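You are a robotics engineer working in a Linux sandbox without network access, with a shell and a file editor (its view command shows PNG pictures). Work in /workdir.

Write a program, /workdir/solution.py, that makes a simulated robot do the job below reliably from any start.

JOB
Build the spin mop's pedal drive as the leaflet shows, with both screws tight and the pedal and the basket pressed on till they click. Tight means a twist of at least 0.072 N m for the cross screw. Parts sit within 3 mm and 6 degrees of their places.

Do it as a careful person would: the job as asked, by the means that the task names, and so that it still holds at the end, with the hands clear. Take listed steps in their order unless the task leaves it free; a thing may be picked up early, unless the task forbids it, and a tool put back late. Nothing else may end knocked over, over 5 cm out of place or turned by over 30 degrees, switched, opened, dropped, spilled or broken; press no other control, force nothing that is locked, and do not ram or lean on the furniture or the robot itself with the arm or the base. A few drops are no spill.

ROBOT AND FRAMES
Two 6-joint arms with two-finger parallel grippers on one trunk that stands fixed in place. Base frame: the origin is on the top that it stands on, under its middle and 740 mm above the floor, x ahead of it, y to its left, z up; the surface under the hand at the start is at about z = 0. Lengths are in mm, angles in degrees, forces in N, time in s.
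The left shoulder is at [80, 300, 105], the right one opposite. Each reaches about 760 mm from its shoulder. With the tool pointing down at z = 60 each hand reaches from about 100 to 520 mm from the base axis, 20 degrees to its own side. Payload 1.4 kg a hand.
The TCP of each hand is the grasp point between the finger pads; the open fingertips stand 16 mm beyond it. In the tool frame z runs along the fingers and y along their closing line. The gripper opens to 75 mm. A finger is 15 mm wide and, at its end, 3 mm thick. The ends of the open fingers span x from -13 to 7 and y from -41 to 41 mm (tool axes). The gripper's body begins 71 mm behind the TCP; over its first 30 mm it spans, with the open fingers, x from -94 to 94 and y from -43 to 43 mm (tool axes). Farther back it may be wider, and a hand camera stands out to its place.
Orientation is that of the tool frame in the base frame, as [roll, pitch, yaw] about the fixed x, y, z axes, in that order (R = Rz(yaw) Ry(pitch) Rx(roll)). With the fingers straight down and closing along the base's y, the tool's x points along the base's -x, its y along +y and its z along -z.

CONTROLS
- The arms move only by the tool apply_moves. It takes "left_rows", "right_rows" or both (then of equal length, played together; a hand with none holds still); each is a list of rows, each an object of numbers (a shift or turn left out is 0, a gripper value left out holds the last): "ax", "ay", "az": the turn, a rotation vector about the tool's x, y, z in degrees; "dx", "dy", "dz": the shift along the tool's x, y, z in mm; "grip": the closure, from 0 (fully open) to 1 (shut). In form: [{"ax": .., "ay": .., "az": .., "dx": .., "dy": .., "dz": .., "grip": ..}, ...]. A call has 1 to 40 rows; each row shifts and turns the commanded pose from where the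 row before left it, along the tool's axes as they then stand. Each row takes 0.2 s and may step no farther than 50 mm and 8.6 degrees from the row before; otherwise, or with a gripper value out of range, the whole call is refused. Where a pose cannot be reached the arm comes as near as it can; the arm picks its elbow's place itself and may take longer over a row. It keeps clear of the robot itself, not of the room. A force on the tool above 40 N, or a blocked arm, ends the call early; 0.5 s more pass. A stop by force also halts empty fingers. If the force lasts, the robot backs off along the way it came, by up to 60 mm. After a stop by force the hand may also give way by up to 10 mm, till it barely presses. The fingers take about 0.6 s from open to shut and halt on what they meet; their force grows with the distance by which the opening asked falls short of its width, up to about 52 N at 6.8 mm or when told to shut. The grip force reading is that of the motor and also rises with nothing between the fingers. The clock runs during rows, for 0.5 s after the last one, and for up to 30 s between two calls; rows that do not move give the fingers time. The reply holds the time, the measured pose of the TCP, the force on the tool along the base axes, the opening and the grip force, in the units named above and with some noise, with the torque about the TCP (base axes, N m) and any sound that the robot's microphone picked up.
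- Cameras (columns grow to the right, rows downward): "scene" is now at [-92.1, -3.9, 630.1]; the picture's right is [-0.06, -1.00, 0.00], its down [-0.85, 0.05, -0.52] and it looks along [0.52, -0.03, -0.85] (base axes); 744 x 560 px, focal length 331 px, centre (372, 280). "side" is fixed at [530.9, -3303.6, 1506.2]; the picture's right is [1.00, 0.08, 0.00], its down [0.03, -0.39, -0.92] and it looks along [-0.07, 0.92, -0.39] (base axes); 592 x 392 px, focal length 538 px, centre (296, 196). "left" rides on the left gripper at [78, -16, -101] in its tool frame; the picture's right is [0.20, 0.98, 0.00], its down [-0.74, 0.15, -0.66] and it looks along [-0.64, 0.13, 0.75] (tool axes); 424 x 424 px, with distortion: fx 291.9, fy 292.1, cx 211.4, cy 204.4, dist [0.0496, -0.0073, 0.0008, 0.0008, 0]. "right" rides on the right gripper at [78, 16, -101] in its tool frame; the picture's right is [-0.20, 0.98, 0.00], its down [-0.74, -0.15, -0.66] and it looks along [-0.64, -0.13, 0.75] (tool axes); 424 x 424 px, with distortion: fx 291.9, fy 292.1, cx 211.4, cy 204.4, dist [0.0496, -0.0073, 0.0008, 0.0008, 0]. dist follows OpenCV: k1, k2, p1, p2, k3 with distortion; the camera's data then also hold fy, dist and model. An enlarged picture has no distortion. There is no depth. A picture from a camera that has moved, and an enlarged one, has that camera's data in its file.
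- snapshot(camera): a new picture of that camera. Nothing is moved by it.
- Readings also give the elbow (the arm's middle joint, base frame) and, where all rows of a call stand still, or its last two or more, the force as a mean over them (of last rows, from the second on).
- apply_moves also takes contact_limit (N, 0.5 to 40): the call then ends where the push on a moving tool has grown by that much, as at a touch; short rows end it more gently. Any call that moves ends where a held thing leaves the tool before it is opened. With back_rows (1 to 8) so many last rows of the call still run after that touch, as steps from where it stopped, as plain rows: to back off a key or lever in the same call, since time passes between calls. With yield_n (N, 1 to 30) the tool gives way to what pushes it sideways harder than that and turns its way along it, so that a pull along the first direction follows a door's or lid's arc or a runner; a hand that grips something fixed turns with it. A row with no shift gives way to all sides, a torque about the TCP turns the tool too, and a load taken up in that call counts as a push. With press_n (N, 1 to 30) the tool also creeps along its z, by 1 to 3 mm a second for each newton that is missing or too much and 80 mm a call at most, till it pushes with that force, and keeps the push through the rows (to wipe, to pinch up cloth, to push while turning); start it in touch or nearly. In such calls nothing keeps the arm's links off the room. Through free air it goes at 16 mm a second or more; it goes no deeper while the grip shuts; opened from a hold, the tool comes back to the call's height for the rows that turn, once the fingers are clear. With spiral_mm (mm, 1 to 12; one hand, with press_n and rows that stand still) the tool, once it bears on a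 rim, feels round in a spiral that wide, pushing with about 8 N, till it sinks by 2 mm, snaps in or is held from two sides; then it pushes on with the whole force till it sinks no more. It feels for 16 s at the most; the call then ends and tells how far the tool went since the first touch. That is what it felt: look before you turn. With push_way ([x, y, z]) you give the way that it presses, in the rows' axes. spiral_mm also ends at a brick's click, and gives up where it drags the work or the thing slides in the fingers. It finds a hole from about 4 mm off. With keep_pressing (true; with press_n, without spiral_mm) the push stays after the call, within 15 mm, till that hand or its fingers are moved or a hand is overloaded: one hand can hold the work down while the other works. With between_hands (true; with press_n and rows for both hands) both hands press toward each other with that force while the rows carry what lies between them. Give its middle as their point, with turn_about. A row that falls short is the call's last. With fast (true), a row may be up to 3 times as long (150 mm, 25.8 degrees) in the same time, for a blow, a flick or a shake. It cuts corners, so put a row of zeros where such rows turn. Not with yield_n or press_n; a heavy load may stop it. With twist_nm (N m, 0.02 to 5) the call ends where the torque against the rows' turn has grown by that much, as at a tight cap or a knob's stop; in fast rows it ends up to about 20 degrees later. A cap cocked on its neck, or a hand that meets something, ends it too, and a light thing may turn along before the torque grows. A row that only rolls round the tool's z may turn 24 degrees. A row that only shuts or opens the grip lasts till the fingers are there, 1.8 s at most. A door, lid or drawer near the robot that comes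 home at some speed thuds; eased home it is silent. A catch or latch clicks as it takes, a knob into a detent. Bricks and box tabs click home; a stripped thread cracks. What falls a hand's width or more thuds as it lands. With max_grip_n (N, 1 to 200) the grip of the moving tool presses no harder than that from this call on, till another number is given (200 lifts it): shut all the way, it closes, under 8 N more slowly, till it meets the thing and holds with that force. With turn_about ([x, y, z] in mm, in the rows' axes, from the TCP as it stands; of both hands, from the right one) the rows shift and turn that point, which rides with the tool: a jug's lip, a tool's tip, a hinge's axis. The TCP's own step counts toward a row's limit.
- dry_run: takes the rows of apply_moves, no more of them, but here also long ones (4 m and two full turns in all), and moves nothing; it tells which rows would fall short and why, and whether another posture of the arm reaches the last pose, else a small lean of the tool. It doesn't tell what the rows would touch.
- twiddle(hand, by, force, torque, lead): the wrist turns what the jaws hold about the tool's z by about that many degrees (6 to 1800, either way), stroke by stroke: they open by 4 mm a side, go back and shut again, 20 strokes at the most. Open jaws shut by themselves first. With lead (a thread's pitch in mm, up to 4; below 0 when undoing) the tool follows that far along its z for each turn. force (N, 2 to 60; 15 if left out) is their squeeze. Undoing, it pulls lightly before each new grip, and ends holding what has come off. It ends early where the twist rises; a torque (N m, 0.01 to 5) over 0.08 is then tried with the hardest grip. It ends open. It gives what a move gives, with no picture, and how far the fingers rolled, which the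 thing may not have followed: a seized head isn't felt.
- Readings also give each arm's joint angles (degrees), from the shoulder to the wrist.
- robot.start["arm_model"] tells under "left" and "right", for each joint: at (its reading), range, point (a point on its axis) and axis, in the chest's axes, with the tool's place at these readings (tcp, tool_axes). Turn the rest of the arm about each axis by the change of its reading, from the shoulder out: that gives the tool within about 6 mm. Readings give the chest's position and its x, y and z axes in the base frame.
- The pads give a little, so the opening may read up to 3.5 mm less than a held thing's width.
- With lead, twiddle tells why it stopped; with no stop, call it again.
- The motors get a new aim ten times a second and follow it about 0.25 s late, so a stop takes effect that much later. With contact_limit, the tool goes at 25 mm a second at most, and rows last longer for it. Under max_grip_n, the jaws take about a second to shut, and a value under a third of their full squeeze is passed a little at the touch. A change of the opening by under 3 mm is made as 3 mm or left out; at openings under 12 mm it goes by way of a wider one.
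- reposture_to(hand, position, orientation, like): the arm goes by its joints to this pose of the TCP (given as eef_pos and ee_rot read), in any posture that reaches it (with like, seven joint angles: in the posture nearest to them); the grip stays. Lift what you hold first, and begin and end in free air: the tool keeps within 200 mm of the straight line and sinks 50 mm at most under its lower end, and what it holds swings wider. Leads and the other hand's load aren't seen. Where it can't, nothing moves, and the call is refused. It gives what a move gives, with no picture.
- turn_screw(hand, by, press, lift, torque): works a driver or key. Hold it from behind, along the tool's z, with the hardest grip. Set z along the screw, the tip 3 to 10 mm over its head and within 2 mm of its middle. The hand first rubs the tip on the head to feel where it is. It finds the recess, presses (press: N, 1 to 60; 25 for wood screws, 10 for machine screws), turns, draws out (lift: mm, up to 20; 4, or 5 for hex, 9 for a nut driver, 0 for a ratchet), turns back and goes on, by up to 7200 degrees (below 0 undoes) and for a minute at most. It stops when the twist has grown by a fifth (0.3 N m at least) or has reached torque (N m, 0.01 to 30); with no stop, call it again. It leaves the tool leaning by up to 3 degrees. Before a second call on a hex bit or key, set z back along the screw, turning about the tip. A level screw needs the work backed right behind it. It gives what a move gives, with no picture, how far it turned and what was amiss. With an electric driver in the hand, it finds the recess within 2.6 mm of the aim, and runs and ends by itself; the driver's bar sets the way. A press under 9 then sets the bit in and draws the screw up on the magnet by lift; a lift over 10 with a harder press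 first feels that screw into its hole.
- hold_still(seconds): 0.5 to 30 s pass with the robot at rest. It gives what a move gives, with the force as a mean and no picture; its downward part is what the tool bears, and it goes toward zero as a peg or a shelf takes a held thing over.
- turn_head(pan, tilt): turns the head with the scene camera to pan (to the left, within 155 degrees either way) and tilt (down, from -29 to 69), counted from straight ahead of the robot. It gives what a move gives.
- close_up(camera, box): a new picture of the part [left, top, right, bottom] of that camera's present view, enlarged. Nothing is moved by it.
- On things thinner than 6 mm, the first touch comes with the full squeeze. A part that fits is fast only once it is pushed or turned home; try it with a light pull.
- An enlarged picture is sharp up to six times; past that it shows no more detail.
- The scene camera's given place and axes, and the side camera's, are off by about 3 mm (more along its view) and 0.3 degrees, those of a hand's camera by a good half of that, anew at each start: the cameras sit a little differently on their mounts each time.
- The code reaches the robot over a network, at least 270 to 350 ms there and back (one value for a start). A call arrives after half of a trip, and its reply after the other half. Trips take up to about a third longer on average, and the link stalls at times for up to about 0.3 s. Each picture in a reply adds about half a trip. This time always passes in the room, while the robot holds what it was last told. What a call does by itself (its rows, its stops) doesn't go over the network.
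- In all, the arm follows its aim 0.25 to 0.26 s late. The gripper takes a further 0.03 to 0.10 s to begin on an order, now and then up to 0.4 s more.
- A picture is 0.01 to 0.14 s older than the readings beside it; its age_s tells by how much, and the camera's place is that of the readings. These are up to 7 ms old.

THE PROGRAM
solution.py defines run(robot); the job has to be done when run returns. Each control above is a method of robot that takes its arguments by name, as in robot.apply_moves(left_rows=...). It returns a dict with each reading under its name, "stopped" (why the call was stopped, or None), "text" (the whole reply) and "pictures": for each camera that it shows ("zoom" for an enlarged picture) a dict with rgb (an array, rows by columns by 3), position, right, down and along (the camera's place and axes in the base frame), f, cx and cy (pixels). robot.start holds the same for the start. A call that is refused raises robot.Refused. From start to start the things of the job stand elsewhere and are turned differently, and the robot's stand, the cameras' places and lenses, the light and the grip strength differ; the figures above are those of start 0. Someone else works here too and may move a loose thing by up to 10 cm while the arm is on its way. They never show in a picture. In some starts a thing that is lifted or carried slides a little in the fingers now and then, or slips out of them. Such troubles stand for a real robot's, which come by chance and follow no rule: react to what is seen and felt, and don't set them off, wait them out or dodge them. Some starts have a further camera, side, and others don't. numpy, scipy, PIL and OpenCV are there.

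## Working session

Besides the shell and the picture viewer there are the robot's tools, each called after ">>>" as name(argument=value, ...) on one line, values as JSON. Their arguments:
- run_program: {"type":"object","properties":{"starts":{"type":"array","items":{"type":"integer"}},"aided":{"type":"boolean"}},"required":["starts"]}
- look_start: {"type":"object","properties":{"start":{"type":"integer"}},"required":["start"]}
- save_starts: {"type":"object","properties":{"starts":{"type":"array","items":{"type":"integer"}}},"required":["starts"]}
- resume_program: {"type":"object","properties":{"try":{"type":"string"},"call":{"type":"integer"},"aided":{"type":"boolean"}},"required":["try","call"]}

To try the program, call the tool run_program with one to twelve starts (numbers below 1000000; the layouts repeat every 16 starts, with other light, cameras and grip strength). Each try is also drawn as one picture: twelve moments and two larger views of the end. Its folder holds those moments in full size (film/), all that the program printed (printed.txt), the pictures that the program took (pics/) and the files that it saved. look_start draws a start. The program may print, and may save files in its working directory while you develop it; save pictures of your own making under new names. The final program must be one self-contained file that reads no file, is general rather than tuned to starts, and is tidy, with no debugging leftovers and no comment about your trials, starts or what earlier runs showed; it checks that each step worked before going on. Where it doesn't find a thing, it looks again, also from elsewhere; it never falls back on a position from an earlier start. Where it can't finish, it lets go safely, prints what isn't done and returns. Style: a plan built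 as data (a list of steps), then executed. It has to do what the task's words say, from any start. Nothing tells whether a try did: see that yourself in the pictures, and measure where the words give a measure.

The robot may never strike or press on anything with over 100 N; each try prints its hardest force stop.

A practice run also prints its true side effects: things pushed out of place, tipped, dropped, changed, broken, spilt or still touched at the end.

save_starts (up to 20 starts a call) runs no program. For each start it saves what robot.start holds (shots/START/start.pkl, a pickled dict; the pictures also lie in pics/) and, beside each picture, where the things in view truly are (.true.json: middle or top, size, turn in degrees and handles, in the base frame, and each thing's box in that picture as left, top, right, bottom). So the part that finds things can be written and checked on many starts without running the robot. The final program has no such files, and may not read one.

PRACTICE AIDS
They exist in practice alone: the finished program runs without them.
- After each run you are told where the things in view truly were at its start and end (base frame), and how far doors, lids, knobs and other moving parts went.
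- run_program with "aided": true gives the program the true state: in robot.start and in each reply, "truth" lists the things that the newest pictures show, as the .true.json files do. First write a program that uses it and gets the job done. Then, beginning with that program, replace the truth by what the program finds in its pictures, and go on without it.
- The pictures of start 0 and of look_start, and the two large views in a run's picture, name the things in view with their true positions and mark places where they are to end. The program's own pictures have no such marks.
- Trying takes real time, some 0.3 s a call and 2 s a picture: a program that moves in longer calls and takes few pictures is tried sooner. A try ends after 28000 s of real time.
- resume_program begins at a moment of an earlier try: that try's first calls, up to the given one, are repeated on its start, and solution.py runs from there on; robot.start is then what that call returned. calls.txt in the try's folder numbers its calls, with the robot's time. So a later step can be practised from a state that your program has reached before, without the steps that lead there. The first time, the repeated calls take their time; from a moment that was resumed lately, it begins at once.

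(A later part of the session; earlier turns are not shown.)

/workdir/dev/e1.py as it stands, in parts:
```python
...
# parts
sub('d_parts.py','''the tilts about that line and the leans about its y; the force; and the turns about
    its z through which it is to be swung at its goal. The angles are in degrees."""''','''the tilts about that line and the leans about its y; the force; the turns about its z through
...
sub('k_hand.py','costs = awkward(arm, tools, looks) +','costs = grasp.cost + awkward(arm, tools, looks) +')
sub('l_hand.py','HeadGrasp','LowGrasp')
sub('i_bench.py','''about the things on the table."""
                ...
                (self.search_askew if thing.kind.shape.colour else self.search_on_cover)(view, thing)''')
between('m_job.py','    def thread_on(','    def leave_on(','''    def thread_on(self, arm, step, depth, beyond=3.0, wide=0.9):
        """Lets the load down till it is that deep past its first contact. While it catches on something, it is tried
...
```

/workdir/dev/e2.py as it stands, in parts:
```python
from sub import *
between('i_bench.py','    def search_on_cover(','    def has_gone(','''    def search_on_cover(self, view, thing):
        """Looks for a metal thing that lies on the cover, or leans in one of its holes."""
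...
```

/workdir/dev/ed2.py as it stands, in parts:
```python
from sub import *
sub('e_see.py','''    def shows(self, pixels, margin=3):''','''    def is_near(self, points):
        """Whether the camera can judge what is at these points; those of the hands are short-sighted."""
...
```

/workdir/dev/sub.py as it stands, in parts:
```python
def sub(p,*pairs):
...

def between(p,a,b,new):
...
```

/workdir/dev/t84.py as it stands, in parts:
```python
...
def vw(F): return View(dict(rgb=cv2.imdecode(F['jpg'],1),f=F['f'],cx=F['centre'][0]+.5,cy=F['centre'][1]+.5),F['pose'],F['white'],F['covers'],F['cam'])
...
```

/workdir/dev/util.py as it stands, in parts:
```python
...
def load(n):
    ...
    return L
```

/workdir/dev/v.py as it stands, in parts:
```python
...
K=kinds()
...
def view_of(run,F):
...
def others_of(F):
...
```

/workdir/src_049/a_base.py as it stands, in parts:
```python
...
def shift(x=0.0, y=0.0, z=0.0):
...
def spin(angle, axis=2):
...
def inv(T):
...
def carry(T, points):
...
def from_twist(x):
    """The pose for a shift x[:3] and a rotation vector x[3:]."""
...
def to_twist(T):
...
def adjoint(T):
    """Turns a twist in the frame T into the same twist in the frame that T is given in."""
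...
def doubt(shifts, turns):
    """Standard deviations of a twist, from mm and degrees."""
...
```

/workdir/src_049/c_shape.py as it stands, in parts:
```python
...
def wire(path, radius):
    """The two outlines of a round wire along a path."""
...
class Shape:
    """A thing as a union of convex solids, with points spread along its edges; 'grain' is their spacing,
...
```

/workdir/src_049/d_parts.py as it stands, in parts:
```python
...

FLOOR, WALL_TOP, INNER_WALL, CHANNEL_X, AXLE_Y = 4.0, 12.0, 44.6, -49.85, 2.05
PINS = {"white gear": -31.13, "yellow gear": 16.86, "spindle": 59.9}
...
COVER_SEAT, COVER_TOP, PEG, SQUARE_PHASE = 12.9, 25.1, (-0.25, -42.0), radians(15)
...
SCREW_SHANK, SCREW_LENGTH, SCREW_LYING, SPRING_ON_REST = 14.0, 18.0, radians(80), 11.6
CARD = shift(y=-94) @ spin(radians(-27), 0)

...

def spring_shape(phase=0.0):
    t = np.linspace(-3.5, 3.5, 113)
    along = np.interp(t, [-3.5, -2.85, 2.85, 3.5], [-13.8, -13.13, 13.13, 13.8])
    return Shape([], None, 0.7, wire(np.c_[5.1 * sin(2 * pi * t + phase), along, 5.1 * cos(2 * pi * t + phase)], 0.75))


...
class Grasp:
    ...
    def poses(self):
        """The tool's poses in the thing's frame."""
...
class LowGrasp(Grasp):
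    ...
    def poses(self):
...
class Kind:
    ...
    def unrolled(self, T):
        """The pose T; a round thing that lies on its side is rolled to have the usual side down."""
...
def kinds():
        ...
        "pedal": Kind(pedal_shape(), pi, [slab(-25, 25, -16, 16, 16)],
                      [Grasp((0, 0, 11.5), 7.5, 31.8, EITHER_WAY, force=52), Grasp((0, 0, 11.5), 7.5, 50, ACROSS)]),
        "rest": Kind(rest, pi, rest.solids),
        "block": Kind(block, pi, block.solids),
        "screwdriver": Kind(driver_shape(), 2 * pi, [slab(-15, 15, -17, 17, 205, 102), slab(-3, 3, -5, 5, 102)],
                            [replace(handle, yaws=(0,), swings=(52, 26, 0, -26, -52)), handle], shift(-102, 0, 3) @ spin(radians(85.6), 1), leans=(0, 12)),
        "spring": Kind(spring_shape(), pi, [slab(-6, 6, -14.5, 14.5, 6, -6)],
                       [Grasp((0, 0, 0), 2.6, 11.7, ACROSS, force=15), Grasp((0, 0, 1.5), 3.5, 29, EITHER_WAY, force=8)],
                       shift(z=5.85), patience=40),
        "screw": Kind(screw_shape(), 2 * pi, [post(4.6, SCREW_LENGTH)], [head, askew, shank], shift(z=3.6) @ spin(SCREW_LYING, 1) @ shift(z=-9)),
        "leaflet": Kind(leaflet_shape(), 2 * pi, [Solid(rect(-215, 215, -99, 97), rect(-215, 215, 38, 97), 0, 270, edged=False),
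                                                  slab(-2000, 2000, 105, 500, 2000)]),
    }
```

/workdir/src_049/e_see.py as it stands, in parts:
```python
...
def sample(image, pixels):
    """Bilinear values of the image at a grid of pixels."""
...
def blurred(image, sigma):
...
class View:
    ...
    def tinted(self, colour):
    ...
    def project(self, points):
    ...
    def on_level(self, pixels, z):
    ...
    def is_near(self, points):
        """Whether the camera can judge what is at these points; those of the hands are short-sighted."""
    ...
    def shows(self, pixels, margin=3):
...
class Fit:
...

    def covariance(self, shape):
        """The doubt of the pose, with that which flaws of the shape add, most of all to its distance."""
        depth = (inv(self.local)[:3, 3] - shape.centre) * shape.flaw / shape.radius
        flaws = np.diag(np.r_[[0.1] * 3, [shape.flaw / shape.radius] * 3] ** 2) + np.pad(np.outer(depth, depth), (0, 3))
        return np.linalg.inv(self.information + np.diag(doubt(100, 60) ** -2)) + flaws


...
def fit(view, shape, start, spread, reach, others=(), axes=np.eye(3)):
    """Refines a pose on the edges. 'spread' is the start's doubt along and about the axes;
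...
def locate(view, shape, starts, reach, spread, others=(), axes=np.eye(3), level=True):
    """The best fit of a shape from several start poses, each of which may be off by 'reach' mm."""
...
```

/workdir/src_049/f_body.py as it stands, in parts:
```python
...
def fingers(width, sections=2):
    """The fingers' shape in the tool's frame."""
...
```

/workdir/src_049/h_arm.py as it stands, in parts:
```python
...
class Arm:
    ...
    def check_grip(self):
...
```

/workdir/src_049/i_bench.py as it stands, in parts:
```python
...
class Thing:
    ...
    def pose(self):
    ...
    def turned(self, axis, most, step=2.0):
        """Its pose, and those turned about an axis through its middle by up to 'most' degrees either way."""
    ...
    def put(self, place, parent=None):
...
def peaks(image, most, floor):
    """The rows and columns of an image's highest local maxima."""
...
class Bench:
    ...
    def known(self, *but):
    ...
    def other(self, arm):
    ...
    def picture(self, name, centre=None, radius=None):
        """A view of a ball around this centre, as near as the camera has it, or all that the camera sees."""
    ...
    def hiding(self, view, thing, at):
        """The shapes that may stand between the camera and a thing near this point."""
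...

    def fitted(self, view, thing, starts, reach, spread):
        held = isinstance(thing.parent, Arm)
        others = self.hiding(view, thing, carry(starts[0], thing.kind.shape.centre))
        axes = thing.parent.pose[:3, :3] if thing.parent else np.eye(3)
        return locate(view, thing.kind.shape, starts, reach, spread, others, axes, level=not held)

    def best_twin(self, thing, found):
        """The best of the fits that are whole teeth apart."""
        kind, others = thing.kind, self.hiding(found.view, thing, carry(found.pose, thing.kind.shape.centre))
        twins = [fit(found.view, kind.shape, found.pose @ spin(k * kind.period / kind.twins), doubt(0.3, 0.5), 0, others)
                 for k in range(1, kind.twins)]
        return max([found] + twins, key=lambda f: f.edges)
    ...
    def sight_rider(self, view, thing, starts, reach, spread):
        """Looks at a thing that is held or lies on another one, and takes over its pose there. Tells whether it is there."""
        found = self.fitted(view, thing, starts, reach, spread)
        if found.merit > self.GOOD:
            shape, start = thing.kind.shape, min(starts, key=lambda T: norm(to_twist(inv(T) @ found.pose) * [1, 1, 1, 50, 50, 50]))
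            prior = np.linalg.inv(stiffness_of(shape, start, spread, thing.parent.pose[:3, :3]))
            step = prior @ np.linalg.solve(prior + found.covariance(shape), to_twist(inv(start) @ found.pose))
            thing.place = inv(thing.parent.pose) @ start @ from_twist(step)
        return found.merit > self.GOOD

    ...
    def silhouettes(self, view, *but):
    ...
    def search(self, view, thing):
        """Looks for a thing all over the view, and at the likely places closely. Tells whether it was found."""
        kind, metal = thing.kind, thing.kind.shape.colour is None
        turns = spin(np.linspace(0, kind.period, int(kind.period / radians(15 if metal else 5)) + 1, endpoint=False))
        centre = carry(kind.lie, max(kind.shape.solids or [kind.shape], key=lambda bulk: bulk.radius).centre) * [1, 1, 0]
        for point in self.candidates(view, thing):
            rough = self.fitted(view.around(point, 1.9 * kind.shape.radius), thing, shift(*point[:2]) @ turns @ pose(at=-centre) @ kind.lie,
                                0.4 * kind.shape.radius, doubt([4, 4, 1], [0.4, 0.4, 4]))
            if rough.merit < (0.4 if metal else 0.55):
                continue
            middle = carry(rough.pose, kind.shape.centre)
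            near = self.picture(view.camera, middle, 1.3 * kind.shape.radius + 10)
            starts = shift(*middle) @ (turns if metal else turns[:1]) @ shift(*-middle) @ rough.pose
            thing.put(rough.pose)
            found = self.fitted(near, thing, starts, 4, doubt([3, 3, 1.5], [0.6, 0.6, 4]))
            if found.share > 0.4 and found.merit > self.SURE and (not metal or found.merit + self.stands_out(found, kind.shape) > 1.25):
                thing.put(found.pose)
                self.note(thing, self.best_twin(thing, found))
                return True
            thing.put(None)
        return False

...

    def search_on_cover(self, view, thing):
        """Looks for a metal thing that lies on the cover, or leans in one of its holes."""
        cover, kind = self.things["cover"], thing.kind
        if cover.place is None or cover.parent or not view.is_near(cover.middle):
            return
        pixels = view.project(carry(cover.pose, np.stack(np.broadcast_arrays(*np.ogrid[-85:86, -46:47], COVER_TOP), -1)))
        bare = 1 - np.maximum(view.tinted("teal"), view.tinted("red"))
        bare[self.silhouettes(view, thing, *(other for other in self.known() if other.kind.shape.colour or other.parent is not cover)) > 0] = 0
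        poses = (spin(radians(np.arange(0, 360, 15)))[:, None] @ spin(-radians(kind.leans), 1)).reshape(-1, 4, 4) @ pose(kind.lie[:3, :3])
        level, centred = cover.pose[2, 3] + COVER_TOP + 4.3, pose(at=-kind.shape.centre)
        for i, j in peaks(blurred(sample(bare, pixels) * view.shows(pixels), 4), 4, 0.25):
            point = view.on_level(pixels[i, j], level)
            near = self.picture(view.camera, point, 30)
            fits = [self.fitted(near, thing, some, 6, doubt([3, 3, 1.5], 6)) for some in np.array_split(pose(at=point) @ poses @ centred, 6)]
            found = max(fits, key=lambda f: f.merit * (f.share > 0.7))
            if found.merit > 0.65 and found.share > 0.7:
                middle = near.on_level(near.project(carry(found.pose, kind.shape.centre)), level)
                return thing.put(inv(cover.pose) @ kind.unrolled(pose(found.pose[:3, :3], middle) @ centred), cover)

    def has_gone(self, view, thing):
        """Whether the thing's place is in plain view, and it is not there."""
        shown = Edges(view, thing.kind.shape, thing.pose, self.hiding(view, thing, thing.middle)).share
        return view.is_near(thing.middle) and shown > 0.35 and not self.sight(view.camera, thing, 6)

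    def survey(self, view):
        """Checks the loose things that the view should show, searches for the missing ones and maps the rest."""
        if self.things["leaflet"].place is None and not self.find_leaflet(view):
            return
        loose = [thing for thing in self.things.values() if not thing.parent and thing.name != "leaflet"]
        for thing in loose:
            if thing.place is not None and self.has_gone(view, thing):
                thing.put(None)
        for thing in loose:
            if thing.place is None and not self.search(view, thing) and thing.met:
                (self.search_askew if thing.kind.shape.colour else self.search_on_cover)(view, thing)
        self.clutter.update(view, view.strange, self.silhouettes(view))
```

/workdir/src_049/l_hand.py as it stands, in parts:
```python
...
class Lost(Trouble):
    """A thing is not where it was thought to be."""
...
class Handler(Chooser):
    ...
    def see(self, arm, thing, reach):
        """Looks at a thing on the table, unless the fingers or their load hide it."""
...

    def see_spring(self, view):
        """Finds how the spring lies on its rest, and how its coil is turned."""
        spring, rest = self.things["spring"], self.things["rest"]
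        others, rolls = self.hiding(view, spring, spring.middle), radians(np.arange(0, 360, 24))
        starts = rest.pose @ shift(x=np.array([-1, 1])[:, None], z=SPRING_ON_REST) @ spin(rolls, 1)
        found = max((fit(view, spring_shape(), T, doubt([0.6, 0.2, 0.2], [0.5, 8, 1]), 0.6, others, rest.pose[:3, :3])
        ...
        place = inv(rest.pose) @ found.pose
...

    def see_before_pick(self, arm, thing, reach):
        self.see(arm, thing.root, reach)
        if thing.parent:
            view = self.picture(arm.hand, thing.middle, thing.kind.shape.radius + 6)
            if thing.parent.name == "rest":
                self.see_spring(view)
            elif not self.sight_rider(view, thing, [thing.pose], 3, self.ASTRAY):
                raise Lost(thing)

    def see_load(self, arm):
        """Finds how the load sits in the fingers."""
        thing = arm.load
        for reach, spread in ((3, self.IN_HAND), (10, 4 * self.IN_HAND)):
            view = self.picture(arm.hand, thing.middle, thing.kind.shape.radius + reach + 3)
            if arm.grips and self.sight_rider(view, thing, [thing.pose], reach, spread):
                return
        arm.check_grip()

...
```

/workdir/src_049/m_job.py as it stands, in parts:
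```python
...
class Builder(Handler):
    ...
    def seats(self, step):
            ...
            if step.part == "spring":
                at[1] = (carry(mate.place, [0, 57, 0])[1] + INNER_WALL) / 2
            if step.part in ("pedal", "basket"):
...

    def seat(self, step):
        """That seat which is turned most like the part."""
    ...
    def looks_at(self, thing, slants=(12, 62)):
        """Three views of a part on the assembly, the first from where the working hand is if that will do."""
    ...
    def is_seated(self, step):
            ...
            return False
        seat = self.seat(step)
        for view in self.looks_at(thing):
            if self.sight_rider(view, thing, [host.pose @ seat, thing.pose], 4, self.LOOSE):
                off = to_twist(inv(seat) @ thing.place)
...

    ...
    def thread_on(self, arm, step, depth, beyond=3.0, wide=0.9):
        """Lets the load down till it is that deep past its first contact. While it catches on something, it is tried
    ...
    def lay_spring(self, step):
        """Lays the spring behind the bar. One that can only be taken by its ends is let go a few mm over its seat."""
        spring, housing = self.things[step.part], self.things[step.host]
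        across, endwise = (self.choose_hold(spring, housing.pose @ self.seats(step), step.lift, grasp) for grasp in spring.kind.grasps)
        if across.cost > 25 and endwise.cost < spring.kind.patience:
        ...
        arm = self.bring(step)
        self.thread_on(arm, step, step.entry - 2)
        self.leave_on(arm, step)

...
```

```bash
cd /workdir/dev && python - <<'E'
from sub import *
sub('d_parts.py','''    t = np.linspace(-3.5, 3.5, 113)
    along = np.interp(t, [-3.5, -2.85, 2.85, 3.5], [-13.8, -13.13, 13.13, 13.8])
    return Shape([], None, 0.7, wire(np.c_[5.1 * sin(2 * pi * t + phase), along, 5.1 * cos(2 * pi * t + phase)], 0.75))''','''    t = np.linspace(-3.5, 3.5, 99)
    along = np.interp(t, [-3.5, -2.89, 2.89, 3.5], [-13.6, -13.2, 13.2, 13.6])
    return Shape([], None, 0.7, wire(np.c_[5 * sin(2 * pi * t + phase), along, 5 * cos(2 * pi * t + phase)], 0.775))''')
E
cat > t86.py <<'E'
from t84 import *
S=spring_shape(); t0=time.time()
for F in D:
    if F['held'] or F['n']>400: continue
    v=vw(F); o=others_of(F); T=F['starts'][0]; H=dict(F['others'])['housing']; out=[]
    for pitch in (0,17,-17):
        f=locate(v,S,T@spin(radians(pitch),0)@spin(radians(np.arange(0,360,30)),1),5,doubt([1.5,1.5,2],[4,12,4]),o,T[:3,:3])
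        f=max(f,fit(v,S,f.pose,doubt([1.5,1.5,2],[4,12,4]),.6,o,T[:3,:3]),key=lambda f:f.merit)
        out.append(f)
    f=max(out,key=lambda f:f.merit); P=inv(H)@f.pose
    print(F['run'][-2:],F['n'],'%.2f'%F['merit'][0],np.round([f.merit for f in out],2),'%.1f'%f.share,P[:3,3].round(1),round(degrees(np.arcsin(P[2,1]*np.sign(P[1,1])))),end=' | ')
print(time.time()-t0)
E
python t86.py | sed -E 's/ +/ /g; s/0\././g'
```

```text
32 371 .77 [.72 .53 .53] 1.0 [-51.4 27. 1. ] 0 | 33 217 .51 [.49 .49 .49] .9 [-52.5 29.6 8.8] -17 | 33 222 .76 [.69 .53 .46] .9 [-51.8 33.5 1.3] 0 | 34 346 .52 [.52 .53 .54] .7 [-51.8 32. 7.7] -17 | 34 351 .60 [.69 .52 .43] .9 [-52.3 34.2 9.4] 0 | 34 356 .68 [.77 .47 .49] .9 [-51.8 29.6 9.7] 0 | 35 264 .47 [.51 .46 .47] .8 [-52.1 25.9 8.3] -2 | 35 269 .57 [.43 .41 .44] .6 [-52.7 27.1 5.4] -15 | 35 274 .43 [.46 .39 .46] .9 [-51.7 27.4 7.7] -1 | 35 279 .69 [.46 .41 .42] .9 [-52.4 29.7 9.9] 3 | 36 250 .61 [.78 .4 .56] .5 [-52.1 26.1 8.9] -1 | 38 236 .70 [.69 .49 .46] .9 [-52.4 28.8 1.4] 0 | 39 277 .62 [.64 .55 .59] .9 [-53.4 27.4 1.2] 0 | 40 163 .75 [.6 .53 .52] .4 [-53.6 33. 4.5] 2 | 42 339 .73 [.74 .55 .55] .9 [-52. 28.3 9.9] 0 | 43 231 .50 [.52 .48 .49] .9 [-53.1 29.9 11.1] -1 | 43 236 .74 [.78 .49 .56] 1.0 [-53.6 29.4 9.8] 0 | 46 221 .64 [.51 .46 .49] 1.0 [-53.4 3.9 9.4] 2 | 47 221 .80 [.75 .48 .5 ] .9 [-52.6 32.7 9.2] 0 | 48 236 .54 [.51 .49 .54] .7 [-5.3 3.3 7.9] -18 | 48 241 .76 [.59 .47 .49] .8 [-54.3 32.1 14.5] 3 | 50 254 .68 [.69 .52 .54] .9 [-53. 28.7 9.9] 0 | 51 214 .56 [.54 .53 .51] .8 [-53.2 28.1 8.1] 1 | 51 219 .57 [.55 .47 .5 ] .6 [-55. 3.6 12.7] -1 | 51 224 .51 [.69 .51 .47] .9 [-53.6 33.4 9.2] 1 | 51 229 .53 [.73 .42 .44] .9 [-53.2 33.8 9.3] 0 | 51 234 .64 [.53 .5 .51] .2 [-44.6 22.6 4.6] -3 | 52 249 .79 [.61 .56 .49] .5 [-5.9 28.1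 8.3] -3 | 53 209 .68 [.68 .5 .56] .9 [-53.5 28.7 1.5] 0 | 57 248 .51 [.51 .53 .5 ] .9 [-52.6 27.2 9.1] 18 | 57 253 .70 [.7 .5 .5] .9 [-52.6 27.2 1.4] 0 | 58 236 .40 [.49 .57 .46] 1.0 [-52.3 28.3 13.1] 16 | 58 241 .42 [.55 .82 .46] .5 [-53. 3.4 14.5] 17 | 58 246 .52 [.52 .55 .42] .4 [-48.9 33.7 3.6] 15 | 58 251 .58 [.57 .51 .44] .6 [-5.8 28.3 5.5] 2 | 58 256 .38 [.38 .74 .37] .9 [-52.9 29.8 14.7] 17 | 58 261 .44 [.52 .53 .48] .9 [-51. 32.3 1.1] 18 | 58 268 .41 [.38 .46 .41] 1.0 [-53.3 31.4 13.9] 17 | 58 332 .38 [.45 .73 .34] 1.0 [-52.4 3.3 14.2] 17 | 58 337 .43 [.44 .71 .38] .9 [-52.6 3. 14.3] 17 | 58 342 .38 [.42 .43 .39] .5 [-54.4 34.6 5.8] 22 | 58 347 .34 [.41 .68 .31] 1.0 [-52.3 27.5 13.4] 16 | 59 217 .57 [.77 .54 .52] .9 [-51.6 26.7 1.2] 0 | 59 222 .44 [.65 .42 .45] .9 [-52. 33.7 9.6] 0 | 59 227 .51 [.6 .57 .49] .7 [-51.5 3.7 7. ] -5 | 59 232 .70 [.68 .67 .51] 1.0 [-51.6 3.5 9.3] 0 | 60 216 .50 [.5 .47 .5 ] 1.0 [-52.7 28.7 11.5] -1 | 60 221 .75 [.64 .38 .52] .9 [-52.8 33.5 1.1] 1 | 61 250 .69 [.72 .46 .5 ] 1.0 [-52.3 27.2 1. ] 0 | 62 223 .63 [.71 .49 .46] .9 [-53. 28.4 1.4] 0 | 63 175 .53 [.56 .5 .55] .9 [-51.2 26.4 8.2] -1 | 63 180 .75 [.8 .49 .45] 1.0 [-51.8 29.9 9.7] 0 | 22.763800144195557
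```

```bash
cd /workdir/dev && cat > t86.py <<'E'
from t84 import *
G=[(F,vw(F),others_of(F)) for F in D if not F['held'] and F['n']<400 and F['merit'][2]>.55]
for grain,step in ((.45,20),(.3,20),(.2,20),(.3,30)):
  S=spring_shape(); S.grain=grain; t0=time.time(); R=[]
  for F,v,o in G:
    H=dict(F['others'])['housing']; T=F['starts'][0]; lean=F['run'].endswith('58')
    if lean: T=H@shift(-52.5,29.5,14.5)@spin(radians(17),0)
    else: T=H@shift(-52.5,28,10.2)
    f=locate(v,S,T@spin(radians(np.arange(0,360,step)),1),3,doubt([1.5,1.5,2],[3,12,3]),o,T[:3,:3])
    P=inv(H)@f.pose; R.append([f.merit,P[1,3]]); v.levels={}
  R=np.array(R); print(grain,step,len(R),'mean',R[:,0].mean().round(3),'<.62',(R[:,0]<.62).sum(),'<.68',(R[:,0]<.68).sum(),'far',(abs(R[:,1]-28)>3).sum(),round(time.time()-t0))
E
python t86.py
```

```text
0.45 20 43 mean 0.735 <.62 1 <.68 7 far 1 7
0.3 20 43 mean 0.745 <.62 0 <.68 5 far 0 8
0.2 20 43 mean 0.745 <.62 1 <.68 3 far 0 10
0.3 30 43 mean 0.734 <.62 0 <.68 7 far 0 7
```

```bash
cd /workdir/dev && python - <<'E'
from sub import *
sub('d_parts.py','def spring_shape(phase=0.0):','def spring_shape():',
'Shape([], None, 0.7, wire(np.c_[5 * sin(2 * pi * t + phase), along, 5 * cos(2 * pi * t + phase)], 0.775))','Shape([], None, 0.3, wire(np.c_[5 * sin(2 * pi * t), along, 5 * cos(2 * pi * t)], 0.775))',
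'''CARD = shift''','''DECKS = {"cover": (85, 46, COVER_TOP), "housing": (83, 44, FLOOR), "rest": (15, 21, 5.8), "block": (35, 19, 7)}
CARD = shift''')
sub('e_see.py','''    def covariance(self, shape):''','''    def told_for(self, T):
        """The same fit for another frame T on the shape."""
        into = adjoint(inv(self.pose) @ T)
        return replace(self, pose=T, information=into.T @ self.information @ into)

    def covariance(self, shape):''')
sub('i_bench.py','''    def fitted(self, view, thing, starts, reach, spread):
        held = isinstance(thing.parent, Arm)
        others = self.hiding(view, thing, carry(starts[0], thing.kind.shape.centre))
        axes = thing.parent.pose[:3, :3] if thing.parent else np.eye(3)
        return locate(view, thing.kind.shape, starts, reach, spread, others, axes, level=not held)
''','''    def fitted(self, view, thing, starts, reach, spread):
        """The best fit of a thing near these poses. The spring's coil may be rolled any way, which its pose leaves out."""
        shape, level = thing.kind.shape, not isinstance(thing.parent, Arm)
        others = self.hiding(view, thing, carry(starts[0], shape.centre))
        axes = thing.parent.pose[:3, :3] if thing.parent else np.eye(3)
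        found = locate(view, shape, starts, reach, spread, others, axes, level)
        if thing.name != "spring":
            return found
        found = locate(view, shape, found.pose @ spin(radians(np.arange(0, 360, 20)), 1), 7, spread, others, axes, level)
        return found.told_for(found.pose @ spin(np.arctan2(*starts[0][:3, 2] @ found.pose[:3, [0, 2]]), 1))
''')
E
cat > t86.py <<'E'
from t84 import *
S=spring_shape()
def two(v,starts,reach,spread,o,axes,level):
    f=locate(v,S,starts,reach,spread,o,axes,level)
    f=locate(v,S,f.pose@spin(radians(np.arange(0,360,20)),1),7,spread,o,axes,level)
    return f.told_for(f.pose @ spin(np.arctan2(*starts[0][:3, 2] @ f.pose[:3, [0, 2]]), 1))
if __name__=='__main__':
  t0=time.time(); last=None
  for F in D:
    if F['n']>400: continue
    v=vw(F); o=others_of(F); T=F['starts'][0]
    if F['held']: f=two(v,[T] if F['reach']<5 else T@spin(radians([0,8,-8,16,-16]),0),F['reach'],F['spread'],o,F['axes'],False)
    else: f=two(v,T@spin(radians([0,17,-17]),0),4,F['spread'],o,F['axes'],True)
    x=to_twist(inv(T)@f.pose)
    if F['run']!=last: print('\n'+F['run'][-2:],end=' '); last=F['run']
    print('%s%d>%d (%.1f %.1f %.1f %.0f)'%('h'*F['held'],100*F['merit'][0],100*f.merit,*x[:3],degrees(x[3])),end=' ')
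  print(time.time()-t0)
E
python t86.py
```

```text
32 h70>71 (0.3 -0.8 -0.5 -0) h72>75 (0.1 0.1 -0.2 1) 76>80 (1.1 0.2 -0.8 -0) 
33 h69>74 (-0.0 -0.5 -0.7 -0) h72>78 (0.1 -0.3 -0.1 0) 51>80 (-0.7 0.5 -0.7 -0) 75>69 (-0.8 -3.3 -0.1 -1) 
34 h61>60 (-0.3 0.6 1.5 1) h66>75 (0.4 0.6 1.0 0) 52>72 (0.8 1.3 -1.0 -1) 59>79 (0.6 0.7 -1.0 0) 68>74 (0.7 0.5 -1.0 -0) 
35 h69>66 (0.2 0.3 0.1 0) h66>70 (-0.1 0.0 0.3 0) h46>47 (-0.3 -0.6 -1.2 -2) h48>73 (-0.2 0.2 1.1 -9) 47>69 (0.2 0.5 -0.5 -0) 57>63 (0.4 1.5 -0.7 0) 42>69 (0.3 0.8 -0.5 -1) 69>69 (0.4 0.3 -1.2 -1) 
36 h72>76 (-0.2 0.0 1.1 0) h78>75 (0.5 -1.0 0.3 -0) 60>74 (-0.1 0.8 -1.6 1) 
38 h63>70 (-0.1 0.2 0.6 -0) h63>68 (0.1 0.4 0.5 0) h66>69 (0.1 0.5 0.7 1) 69>72 (-0.1 1.3 -0.5 -0) 
39 h56>53 (-0.4 1.6 0.7 -0) h60>64 (-0.3 2.7 1.2 1) h59>54 (0.4 3.5 1.3 1) h61>57 (0.1 2.2 0.8 1) h49>49 (0.2 0.5 1.1 1) h53>64 (-0.2 1.4 -1.3 17) 62>68 (-0.9 0.7 -0.5 0) 
40 h71>73 (0.2 0.8 0.3 -0) h71>73 (-0.1 1.0 0.7 0) 75>78 (0.7 1.7 -0.0 -0) 
42 h69>66 (-0.3 1.3 0.2 -0) h73>71 (-0.0 1.5 0.4 0) 73>78 (-0.6 1.2 -0.6 -0) 
43 h65>74 (-0.2 -0.4 0.7 -0) h64>70 (0.1 0.1 0.5 -0) 49>74 (-1.0 0.8 -0.9 0) 74>75 (-1.2 -0.5 -1.0 -0) 
46 h71>71 (0.4 -0.9 -0.6 -0) h70>64 (0.0 0.3 -0.5 1) 64>68 (0.5 0.5 -0.2 -0) 
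47 h76>79 (0.2 -0.1 0.0 0) h78>80 (-0.1 -0.1 0.3 -0) 80>77 (0.2 -1.5 -1.5 0) 
48 h71>77 (0.0 0.3 0.0 0) h70>76 (-0.1 0.0 0.6 -0) 53>80 (1.0 0.7 -0.9 -0) 76>78 (0.7 0.8 -0.6 0) 
50 h64>69 (0.3 -0.3 -0.0 -0) h68>74 (-0.0 -0.3 0.2 -0) h69>65 (-0.0 0.7 0.0 -2) 68>69 (0.5 0.7 -0.7 -0) 
51 h71>69 (0.1 0.8 -0.1 0) h69>76 (-0.1 0.3 0.4 0) 55>81 (-0.7 0.7 -1.0 -0) 57>70 (-0.8 0.7 -0.4 -0) 51>76 (-0.9 1.9 -1.2 -0) 52>76 (-0.7 3.6 -1.0 0) 64>77 (-1.3 1.2 -0.2 -0) 
52 h78>79 (0.4 -0.4 1.1 -1) h80>78 (-0.4 0.9 0.2 0) h75>80 (-0.5 0.0 0.4 -0) h75>70 (-0.2 0.9 0.2 0) h67>68 (-0.4 0.0 0.2 0) 79>81 (2.2 -0.3 -1.4 -1) 
53 h46>65 (-0.2 1.1 -0.4 0) h56>63 (-1.0 -3.7 -2.8 -1) h50>61 (-0.4 0.7 -1.1 -0) h72>58 (-0.1 3.3 -0.4 8) 67>67 (1.0 -0.1 -0.2 -0) 
57 h68>73 (0.3 0.1 -0.4 -0) h75>67 (-0.0 0.6 -0.1 0) 51>77 (-0.2 1.2 -0.6 -0) 69>73 (-0.1 1.8 -0.2 0) 
58 h67>65 (0.3 1.3 0.5 0) h65>65 (-0.1 1.9 0.9 1) h45>51 (0.8 -1.9 0.3 -0) h53>59 (0.0 2.2 1.1 12) 40>64 (0.1 1.2 2.9 16) 42>67 (1.5 2.0 2.6 18) 51>71 (0.2 1.7 3.3 17) 58>68 (0.4 1.5 3.0 17) 38>74 (-0.2 1.4 3.8 17) 44>59 (1.2 0.1 -0.7 17) 41>77 (0.5 0.8 2.1 16) 37>76 (-0.1 1.3 3.9 16) 43>73 (0.7 2.2 2.6 17) 37>74 (0.2 1.2 3.8 17) 34>72 (0.3 1.0 1.9 16) 
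59 h74>78 (0.3 0.3 0.4 -0) h73>71 (-0.1 1.2 0.3 1) 56>78 (-0.9 1.4 -0.4 0) 44>68 (-0.6 -2.7 -1.3 1) 50>79 (-1.0 0.7 -0.2 -1) 70>71 (-0.9 0.6 -1.1 -0) 
60 h65>68 (0.6 -0.5 -0.4 -0) h65>74 (0.1 -0.3 -0.0 0) 49>70 (-0.4 1.1 -0.7 -0) 75>73 (0.3 0.3 -0.2 0) 
61 h74>69 (0.4 -1.1 0.5 -1) h67>75 (-0.0 -0.1 0.1 0) 69>73 (0.2 0.6 -0.6 -0) 
62 h67>68 (0.1 -1.4 -0.0 -0) h65>67 (0.0 -0.5 -0.2 0) 63>70 (0.5 -0.1 -0.4 -0) 
63 h70>73 (0.3 0.0 -0.0 -0) h72>77 (0.0 0.5 0.2 1) 52>78 (0.9 1.2 -0.5 -0) 74>79 (0.7 1.3 -1.0 -0) 34.05677652359009
```

```bash
cd /workdir/dev && cat > t87.py <<'E'
from t84 import *
S=spring_shape(); R=[]
for F in D:
    if F['n']>400 or not F['held']: continue
    v=vw(F); o=others_of(F); T=F['starts'][0]; a=(F['spread'],o,F['axes'],False)
    f=locate(v,S,[T] if F['reach']<5 else T@spin(radians([0,8,-8,16,-16]),0),F['reach'],*a)
    rolls=f.pose@spin(radians(np.arange(0,360,20)),1)
    fs=[locate(v,S,rolls,7,*a),max((locate(v,S,r,7,*a) for r in np.split(rolls,3)),key=lambda f:f.merit)]
    fs.append(max(fs[1],fit(v,S,fs[1].pose,F['spread']*[1,1,1,4,1,1],.4,o,F['axes']),key=lambda f:f.merit))
    R.append([[g.merit,to_twist(inv(T)@g.pose)[1]] for g in fs])
    if abs(R[-1][0][1]-R[-1][2][1])>.7: print(F['run'][-2:],F['n'],np.round(R[-1],2).tolist())
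print(np.mean(R,0),np.std(R,0))
E
python t87.py
```

```text
34 324 [[0.61, 0.57], [0.62, -0.87], [0.64, -0.99]]
36 235 [[0.75, -0.96], [0.8, -0.06], [0.82, -0.01]]
39 245 [[0.54, 3.46], [0.54, 3.46], [0.55, 4.26]]
39 258 [[0.64, 1.44], [0.66, -4.32], [0.67, -5.32]]
40 137 [[0.73, 0.77], [0.78, -0.06], [0.78, -0.06]]
42 320 [[0.66, 1.3], [0.7, 0.13], [0.7, 0.09]]
47 201 [[0.79, -0.11], [0.8, -1.75], [0.8, -1.75]]
47 205 [[0.81, -0.12], [0.82, -1.75], [0.82, -1.75]]
52 196 [[0.8, -0.36], [0.8, -1.44], [0.8, -1.44]]
52 199 [[0.79, 0.93], [0.82, 0.05], [0.84, 0.02]]
52 220 [[0.7, 0.89], [0.78, 0.02], [0.78, 0.02]]
53 180 [[0.63, -3.71], [0.72, -0.65], [0.72, -0.6]]
53 183 [[0.62, 0.74], [0.63, -1.57], [0.63, -1.58]]
53 184 [[0.58, 3.33], [0.64, 4.55], [0.64, 4.55]]
58 203 [[0.66, 1.93], [0.75, 1.09], [0.75, 1.09]]
58 218 [[0.6, 2.16], [0.65, 1.36], [0.66, 1.41]]
[[0.69 0.35]
 [0.71 0.11]
 [0.71 0.12]] [[0.08 1.14]
 [0.08 1.26]
 [0.08 1.36]]
```

```bash
cd /workdir/dev && python - <<'E'
from sub import *
between('e_see.py','    def told_for(self, T):','    def covariance(self, shape):','''    def unrolled(self, up):
        """The fit of a coil, told for a frame that has its z towards 'up'. A roll looks much like a shift along the coil,
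        which is therefore in doubt by another mm."""
        roll = spin(np.arctan2(*up @ self.pose[:3, [0, 2]]), 1)
        H = adjoint(roll).T @ self.information @ adjoint(roll)
        return replace(self, pose=self.pose @ roll, information=H - np.outer(H[1], H[1]) / (H[1, 1] + 1))

''')
sub('i_bench.py','''        found = locate(view, shape, found.pose @ spin(radians(np.arange(0, 360, 20)), 1), 7, spread, others, axes, level)
        return found.told_for(found.pose @ spin(np.arctan2(*starts[0][:3, 2] @ found.pose[:3, [0, 2]]), 1))
''','''        rolls = np.split(found.pose @ spin(radians(np.arange(0, 360, 20)), 1), 3)
        return max((locate(view, shape, some, 7, spread, others, axes, level) for some in rolls), key=lambda f: f.merit).unrolled(starts[0][:3, 2])
''',
'''int(kind.period / radians(15 if metal else 5)) + 1, endpoint=False))''','''25 if metal else int(kind.period / radians(5)) + 1, endpoint=False))''',
'''                (self.search_askew if thing.kind.shape.colour else self.search_on_cover)(view, thing)
''','''                (self.search_askew if thing.kind.shape.colour else self.search_on_things)(view, thing)
''')
between('i_bench.py','    def search_on_cover(self, view, thing):','    def has_gone(self','''    def blemishes(self, view, host):
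        """The pixels at which something unknown seems to lie on the flat top of a thing."""
        x, y, z = DECKS[host.name]
        pixels = view.project(carry(host.pose, np.stack(np.broadcast_arrays(*np.ogrid[-x:x + 1, -y:y + 1], z), -1)))
        lower = [other for other in self.known() if carry(other.pose, other.kind.shape.corners)[:, 2].max() < host.pose[2, 3] + z]
        bare = (1 - view.tinted(host.kind.shape.colour)) * (self.silhouettes(view, host, self.things["leaflet"], *lower) == 0)
        return [pixels[i, j] for i, j in peaks(blurred(sample(bare, pixels) * view.shows(pixels), 4), 4, 0.25)]

    def search_on_things(self, view, thing):
        """Looks for a metal thing that lies or leans on another one."""
        kind, centred = thing.kind, pose(at=-thing.kind.shape.centre)
        leans = spin(-radians(kind.leans), int(thing.name != "spring"))
        poses = (spin(np.linspace(0, kind.period, 24, endpoint=False))[:, None] @ leans).reshape(-1, 4, 4) @ pose(kind.lie[:3, :3]) @ centred
        hosts = [host for host in self.known() if host.name in DECKS and not host.parent and view.is_near(host.middle)]
        for host, pixel in [(host, pixel) for host in hosts for pixel in self.blemishes(view, host)]:
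            level = host.pose[2, 3] + DECKS[host.name][2] + carry(kind.lie, kind.shape.centre)[2] + 0.5
            point = view.on_level(pixel, level)
            near = self.picture(view.camera, point, 30)
            fits = [self.fitted(near, thing, some, 0.6 * kind.shape.radius, doubt([3, 3, 1.5], 6)) for some in np.split(pose(at=point) @ poses, 6)]
            found = max(fits, key=lambda f: f.merit * (f.share > 0.7))
            if found.merit > 0.65 and found.share > 0.7:
                middle = near.on_level(near.project(carry(found.pose, kind.shape.centre)), level)
                return thing.put(inv(host.pose) @ kind.unrolled(pose(found.pose[:3, :3], middle) @ centred), host)

''')
between('l_hand.py','    def see_spring(self, view):','    def see_load(self','''    def see_before_pick(self, arm, thing, reach):
        self.see(arm, thing.root, reach)
        if thing.parent:
            view = self.picture(arm.hand, thing.middle, thing.kind.shape.radius + 6)
            if not self.sight_rider(view, thing, [thing.pose], 3, self.ASTRAY):
                raise Lost(thing)

''')
sub('l_hand.py','''        for reach, spread in ((3, self.IN_HAND), (10, 4 * self.IN_HAND)):''','''        for reach, pivot, spread in ((3, 0, self.IN_HAND), (10, 16, 4 * self.IN_HAND)):''',
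'''self.sight_rider(view, thing, [thing.pose], reach, spread):
                return
        arm.check_grip()''','''self.sight_rider(view, thing, thing.turned(arm.pose[:3, 1], pivot, 8), reach, spread):
                return
        arm.check_grip()''')
sub('d_parts.py','shift(z=5.85), patience=40),','shift(z=5.85), patience=40, leans=(0, 15, -15)),')
E
cat > t88.py <<'E'
from t84 import *
S=spring_shape()
def two(v,starts,reach,spread,o,axes,level):
    f=locate(v,S,starts,reach,spread,o,axes,level)
    return max((locate(v,S,r,7,spread,o,axes,level) for r in np.split(f.pose@spin(radians(np.arange(0,360,20)),1),3)),key=lambda f:f.merit).unrolled(starts[0][:3,2])
for run in sorted(glob.glob('/workdir/runs/04[89]_*')):
    run=run.split('/')[-1]; L=load(run); print(run[-2:],end=' ')
    for l in open(f'/workdir/runs/{run}/log.txt'):
        m=re.match(r'\[(\d+) \d+s\] spring (0\.\d\d?)',l)
        if not m: continue
        n=int(m[1]); F=max([F for F in L['fits'] if n-3<F['n']<n and F['name']=='rest'],key=lambda F:sum(F['merit'][:2]),default=None)
        if F is None: continue
        c=L['reads'][n]['cam']; v=view_of(run,dict(F,n=n,f=c['f'],centre=np.array([c['cx'],c['cy']])-.5)); T=F['found']@shift(z=11.6)
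        o=[(K['rest'].shape,F['found']),(fingers(F['hand'][0]),F['hand'][1])]
        f=two(v,[T],3,doubt(2,4),o,T[:3,:3],True); x=to_twist(inv(T)@f.pose)
        print('%s>%d (%.1f %.1f %.1f %.0f %.0f)'%(m[2],100*f.merit,*x[:3],degrees(x[3]),degrees(x[5])),end=' ')
    print(); load.cache_clear()
E
python t88.py
```

```text
32 0.61>77 (1.2 -0.2 -0.1 0 0) 0.63>74 (1.2 0.7 0.1 -0 -0) 
33 0.67>76 (1.3 0.0 0.1 -0 -0) 0.65>78 (1.3 0.4 0.2 -1 0) 
34 0.7>72 (1.3 0.8 0.6 0 -0) 0.68>73 (1.3 0.2 0.4 0 -0) 
35 0.60>67 (1.2 -0.1 0.1 -0 0) 0.60>69 (1.3 0.0 0.2 0 0) 
36 0.69>70 (0.2 0.7 1.2 -0 0) 0.74>78 (-0.8 0.1 0.3 0 -0) 0.71>76 (-0.8 0.1 0.2 -0 -0) 
38 0.67>70 (1.3 0.7 0.6 0 -0) 0.61>68 (1.3 0.1 0.3 0 -0) 
39 0.62>69 (0.8 1.2 1.0 1 0) 0.64>68 (1.3 0.7 0.3 -0 0) 0.61>66 (1.2 1.2 0.4 0 -0) 0.66>72 (0.1 1.7 1.7 1 1) 0.63>70 (1.2 0.5 0.3 -0 -0) 0.63>69 (1.2 1.2 0.5 0 -0) 
40 0.70>79 (1.2 0.2 0.3 0 0) 0.69>73 (1.2 0.4 0.1 0 0) 
42 0.64>76 (1.2 0.2 0.3 0 0) 0.65>73 (1.2 1.2 0.4 -0 0) 
43 0.68>79 (1.3 0.2 0.2 -0 0) 0.65>73 (1.3 0.3 0.2 -0 0) 
46 0.6>72 (1.2 0.0 0.2 -0 0) 0.61>66 (1.2 0.4 0.3 0 0) 
47 0.73>73 (1.1 0.3 0.4 -1 0) 0.73>75 (1.0 0.2 0.6 -0 0) 
48 0.70>77 (1.2 0.2 0.4 -0 -0) 0.67>77 (1.3 0.0 0.1 0 0) 
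50 0.65>74 (1.2 0.0 0.1 -0 0) 0.64>67 (1.2 -0.0 0.3 0 0) 
51 0.62>75 (1.2 0.5 0.3 0 0) 0.64>72 (1.2 0.6 0.3 0 0) 
52 0.71>77 (1.1 0.1 0.0 -0 0) 0.76>83 (0.9 -0.2 0.2 -0 -0) 0.75>79 (0.8 -0.2 0.2 -0 -0) 
53 0.75>80 (0.5 0.6 0.8 0 0) 0.64>72 (1.1 -0.1 -0.4 -1 0) 0.65>73 (1.2 0.9 0.1 -0 0) 
57 0.62>75 (1.2 0.3 0.3 -0 -0) 0.65>69 (1.2 0.8 0.4 -0 0) 
58 0.61>75 (1.2 0.1 0.4 0 0) 0.61>69 (1.2 0.3 0.2 0 0) 
59 0.70>77 (1.2 0.9 0.6 0 0) 0.69>72 (1.2 0.5 0.3 0 -0) 
60 0.63>72 (1.3 -0.1 0.1 -0 0) 0.62>69 (1.2 0.3 0.1 0 0) 
61 0.61>72 (1.1 0.6 0.5 1 0) 0.61>65 (1.2 0.4 0.3 0 0) 
62 0.57>67 (1.2 0.5 0.3 0 -0) 0.59>67 (1.2 0.4 0.3 0 0) 
63 0.64>77 (1.2 0.6 0.3 0 -0) 0.64>72 (1.2 -0.0 0.1 -0 0) 
```

```bash
cd /workdir/dev && python - <<'E'
from sub import *
sub('m_job.py','''        seat = self.seat(step)
        for view in self.looks_at(thing):
            if self.sight_rider(view, thing, [host.pose @ seat, thing.pose], 4, self.LOOSE):''','''        seat, lean = self.seat(step), 17 * (step.part == "spring")
        for view in self.looks_at(thing):
            if self.sight_rider(view, thing, [host.pose @ seat, *thing.turned(host.pose[:3, 0], lean, 17)], 4, self.LOOSE):''',
'''        """Lays the spring behind the bar. One that can only be taken by its ends is let go a few mm over its seat."""
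        spring, housing = self.things[step.part], self.things[step.host]
''','''        """Lays the spring behind the bar. One that leans on the bar or the wall is laid anew a little further from that.
        One that can only be taken by its ends is let go a few mm over its seat."""
        spring, housing = self.things[step.part], self.things[step.host]
        if spring.parent is housing:
            step = replace(step, seat=step.seat - Y * np.clip(5 * spring.place[2, 1] * spring.place[1, 1], -1.3, 1.3))
''',
'''        self.thread_on(arm, step, step.entry - 2)''','''        self.thread_on(arm, step, step.entry - 2.5, wide=1.4)''',
'''at[1] = (carry(mate.place, [0, 57, 0])[1] + INNER_WALL) / 2''','''at[1] += (mate.place[1, 3] - BAR_AT_STOP) / 2''')
sub('d_parts.py','FLOOR, WALL_TOP, INNER_WALL, CHANNEL_X, AXLE_Y = 4.0, 12.0, 44.6, -49.85, 2.05','FLOOR, WALL_TOP, CHANNEL_X, BAR_AT_STOP, AXLE_Y = 4.0, 12.0, -49.85, -45.7, 2.05')
sub('i_bench.py','''            thing.place = inv(thing.parent.pose) @ start @ from_twist(step)''','''            thing.place, thing.met = inv(thing.parent.pose) @ start @ from_twist(step), True''')
E
cd ..; grep -n "INNER_WALL" src/*.py; sed -n '/def vantage/,/def take_stock/p' src/j_move.py
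```

```text
    def vantage(self, arm, point, distances, novelty=0.0, slants=(12, 62)):
        """A posture from which the hand's camera looks at the point, so many degrees off the vertical;
        'novelty' favours those that differ from earlier ones."""
        n = 12000
        heading, slant, roll = (radians(self.dice.uniform(*span, n)) for span in ((0, 360), slants, (70, 290)))
        looks, far = turn(2, heading) @ turn(0, pi + slant) @ turn(2, roll), self.dice.uniform(*distances, n)
        tools = pose(looks, point) @ shift(z=-far) @ PAST_FINGERS @ inv(self.model.mount(arm.hand))
        q, obstacles = arm.joints_for(tools), self.obstacles(arm)
        earlier = np.array([s.q for s in self.model.sightings if s.camera == arm.hand] or [arm.q])[-12:]
        fresh = norm((q[:, None] - earlier) * [1, 1.5, 1.5, 1.5, 1.5, 0.7], axis=2).min(1)
        costs = strain(q) - novelty * np.fmin(fresh, 1.8) + far / 100 + 15 * np.maximum(lean_of(tools @ pose(DOWN)) - radians(35), 0)
        hidden = []
        for some in np.array_split(q[np.argsort(costs)[:np.isfinite(costs).sum()]], 20):
            for posture in some[self.room(arm, obstacles, some, arm.width, arm.load) > self.margin(arm)] if len(some) else ():
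                ray = np.linspace(point, self.model.camera(arm.hand, posture)[:3, 3], 20)[5:]
                if obstacles.room(ray, 0).min() > 3:
                    return posture
                hidden.append(posture)
        if not hidden:
            raise Trouble(f"the {arm.hand} hand finds no place to look from")
        return hidden[0]

    def acquaint(self, arm):
        """Calibrates an arm by looking at the larger things from several postures."""
        foot = self.model.foot(arm.hand)[:3, 3]
        marks = [thing for thing in self.known() if not thing.parent and thing.kind.shape.flaw < 0.2 and thing.kind.shape.radius > 25]
        large = sorted((thing for thing in marks if thing.name in ("housing", "cover")), key=lambda thing: norm(thing.middle - foot))
        large = [thing for thing in large if norm(thing.middle - foot) < 560] or large[:1]
        for k, target in enumerate((8 * large)[:8]):
            if self.error(arm.hand) < 8:
                break
            self.travel(arm, self.vantage(arm, target.middle, (210, 300), novelty=4.0 * (k > 0)), 30)
            self.find_mount(arm)
            view = self.picture(arm.hand)
            if self.sight(arm.hand, target, self.error(arm.hand), view):
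                for thing in marks:
                    if thing is not target and norm(view.project(thing.middle) - view.centre) < 0.36 * view.size[0]:
                        self.sight(arm.hand, thing, 12, view)
        if self.error(arm.hand) > 8:
            raise Trouble(f"the {arm.hand} hand's camera does not make out the housing")

    def views(self):
        """Ever more views of the table: from the head with the arms swung aside, and then from the hands."""
        for swing in (0, -65, 50):
            for arm in self.arms.values():
                with suppress(Trouble):
                    self.park(arm, radians(swing) * SIDES[arm.hand])
            yield self.overview()
        for (far, bearing), arm in product(((190, 75), (260, 35), (420, 25), (420, -10), (230, -20), (400, -40), (200, -70)), self.arms.values()):
            with suppress(Trouble):
                self.acquaint(arm)
                point = carry(foot_of(arm.hand) @ spin(radians(bearing) * SIDES[arm.hand]), far * X)
                self.travel(arm, self.vantage(arm, point, (280, 340)), 0)
                yield self.picture(arm.hand)

    def take_stock(self, wanted, most=None):
```

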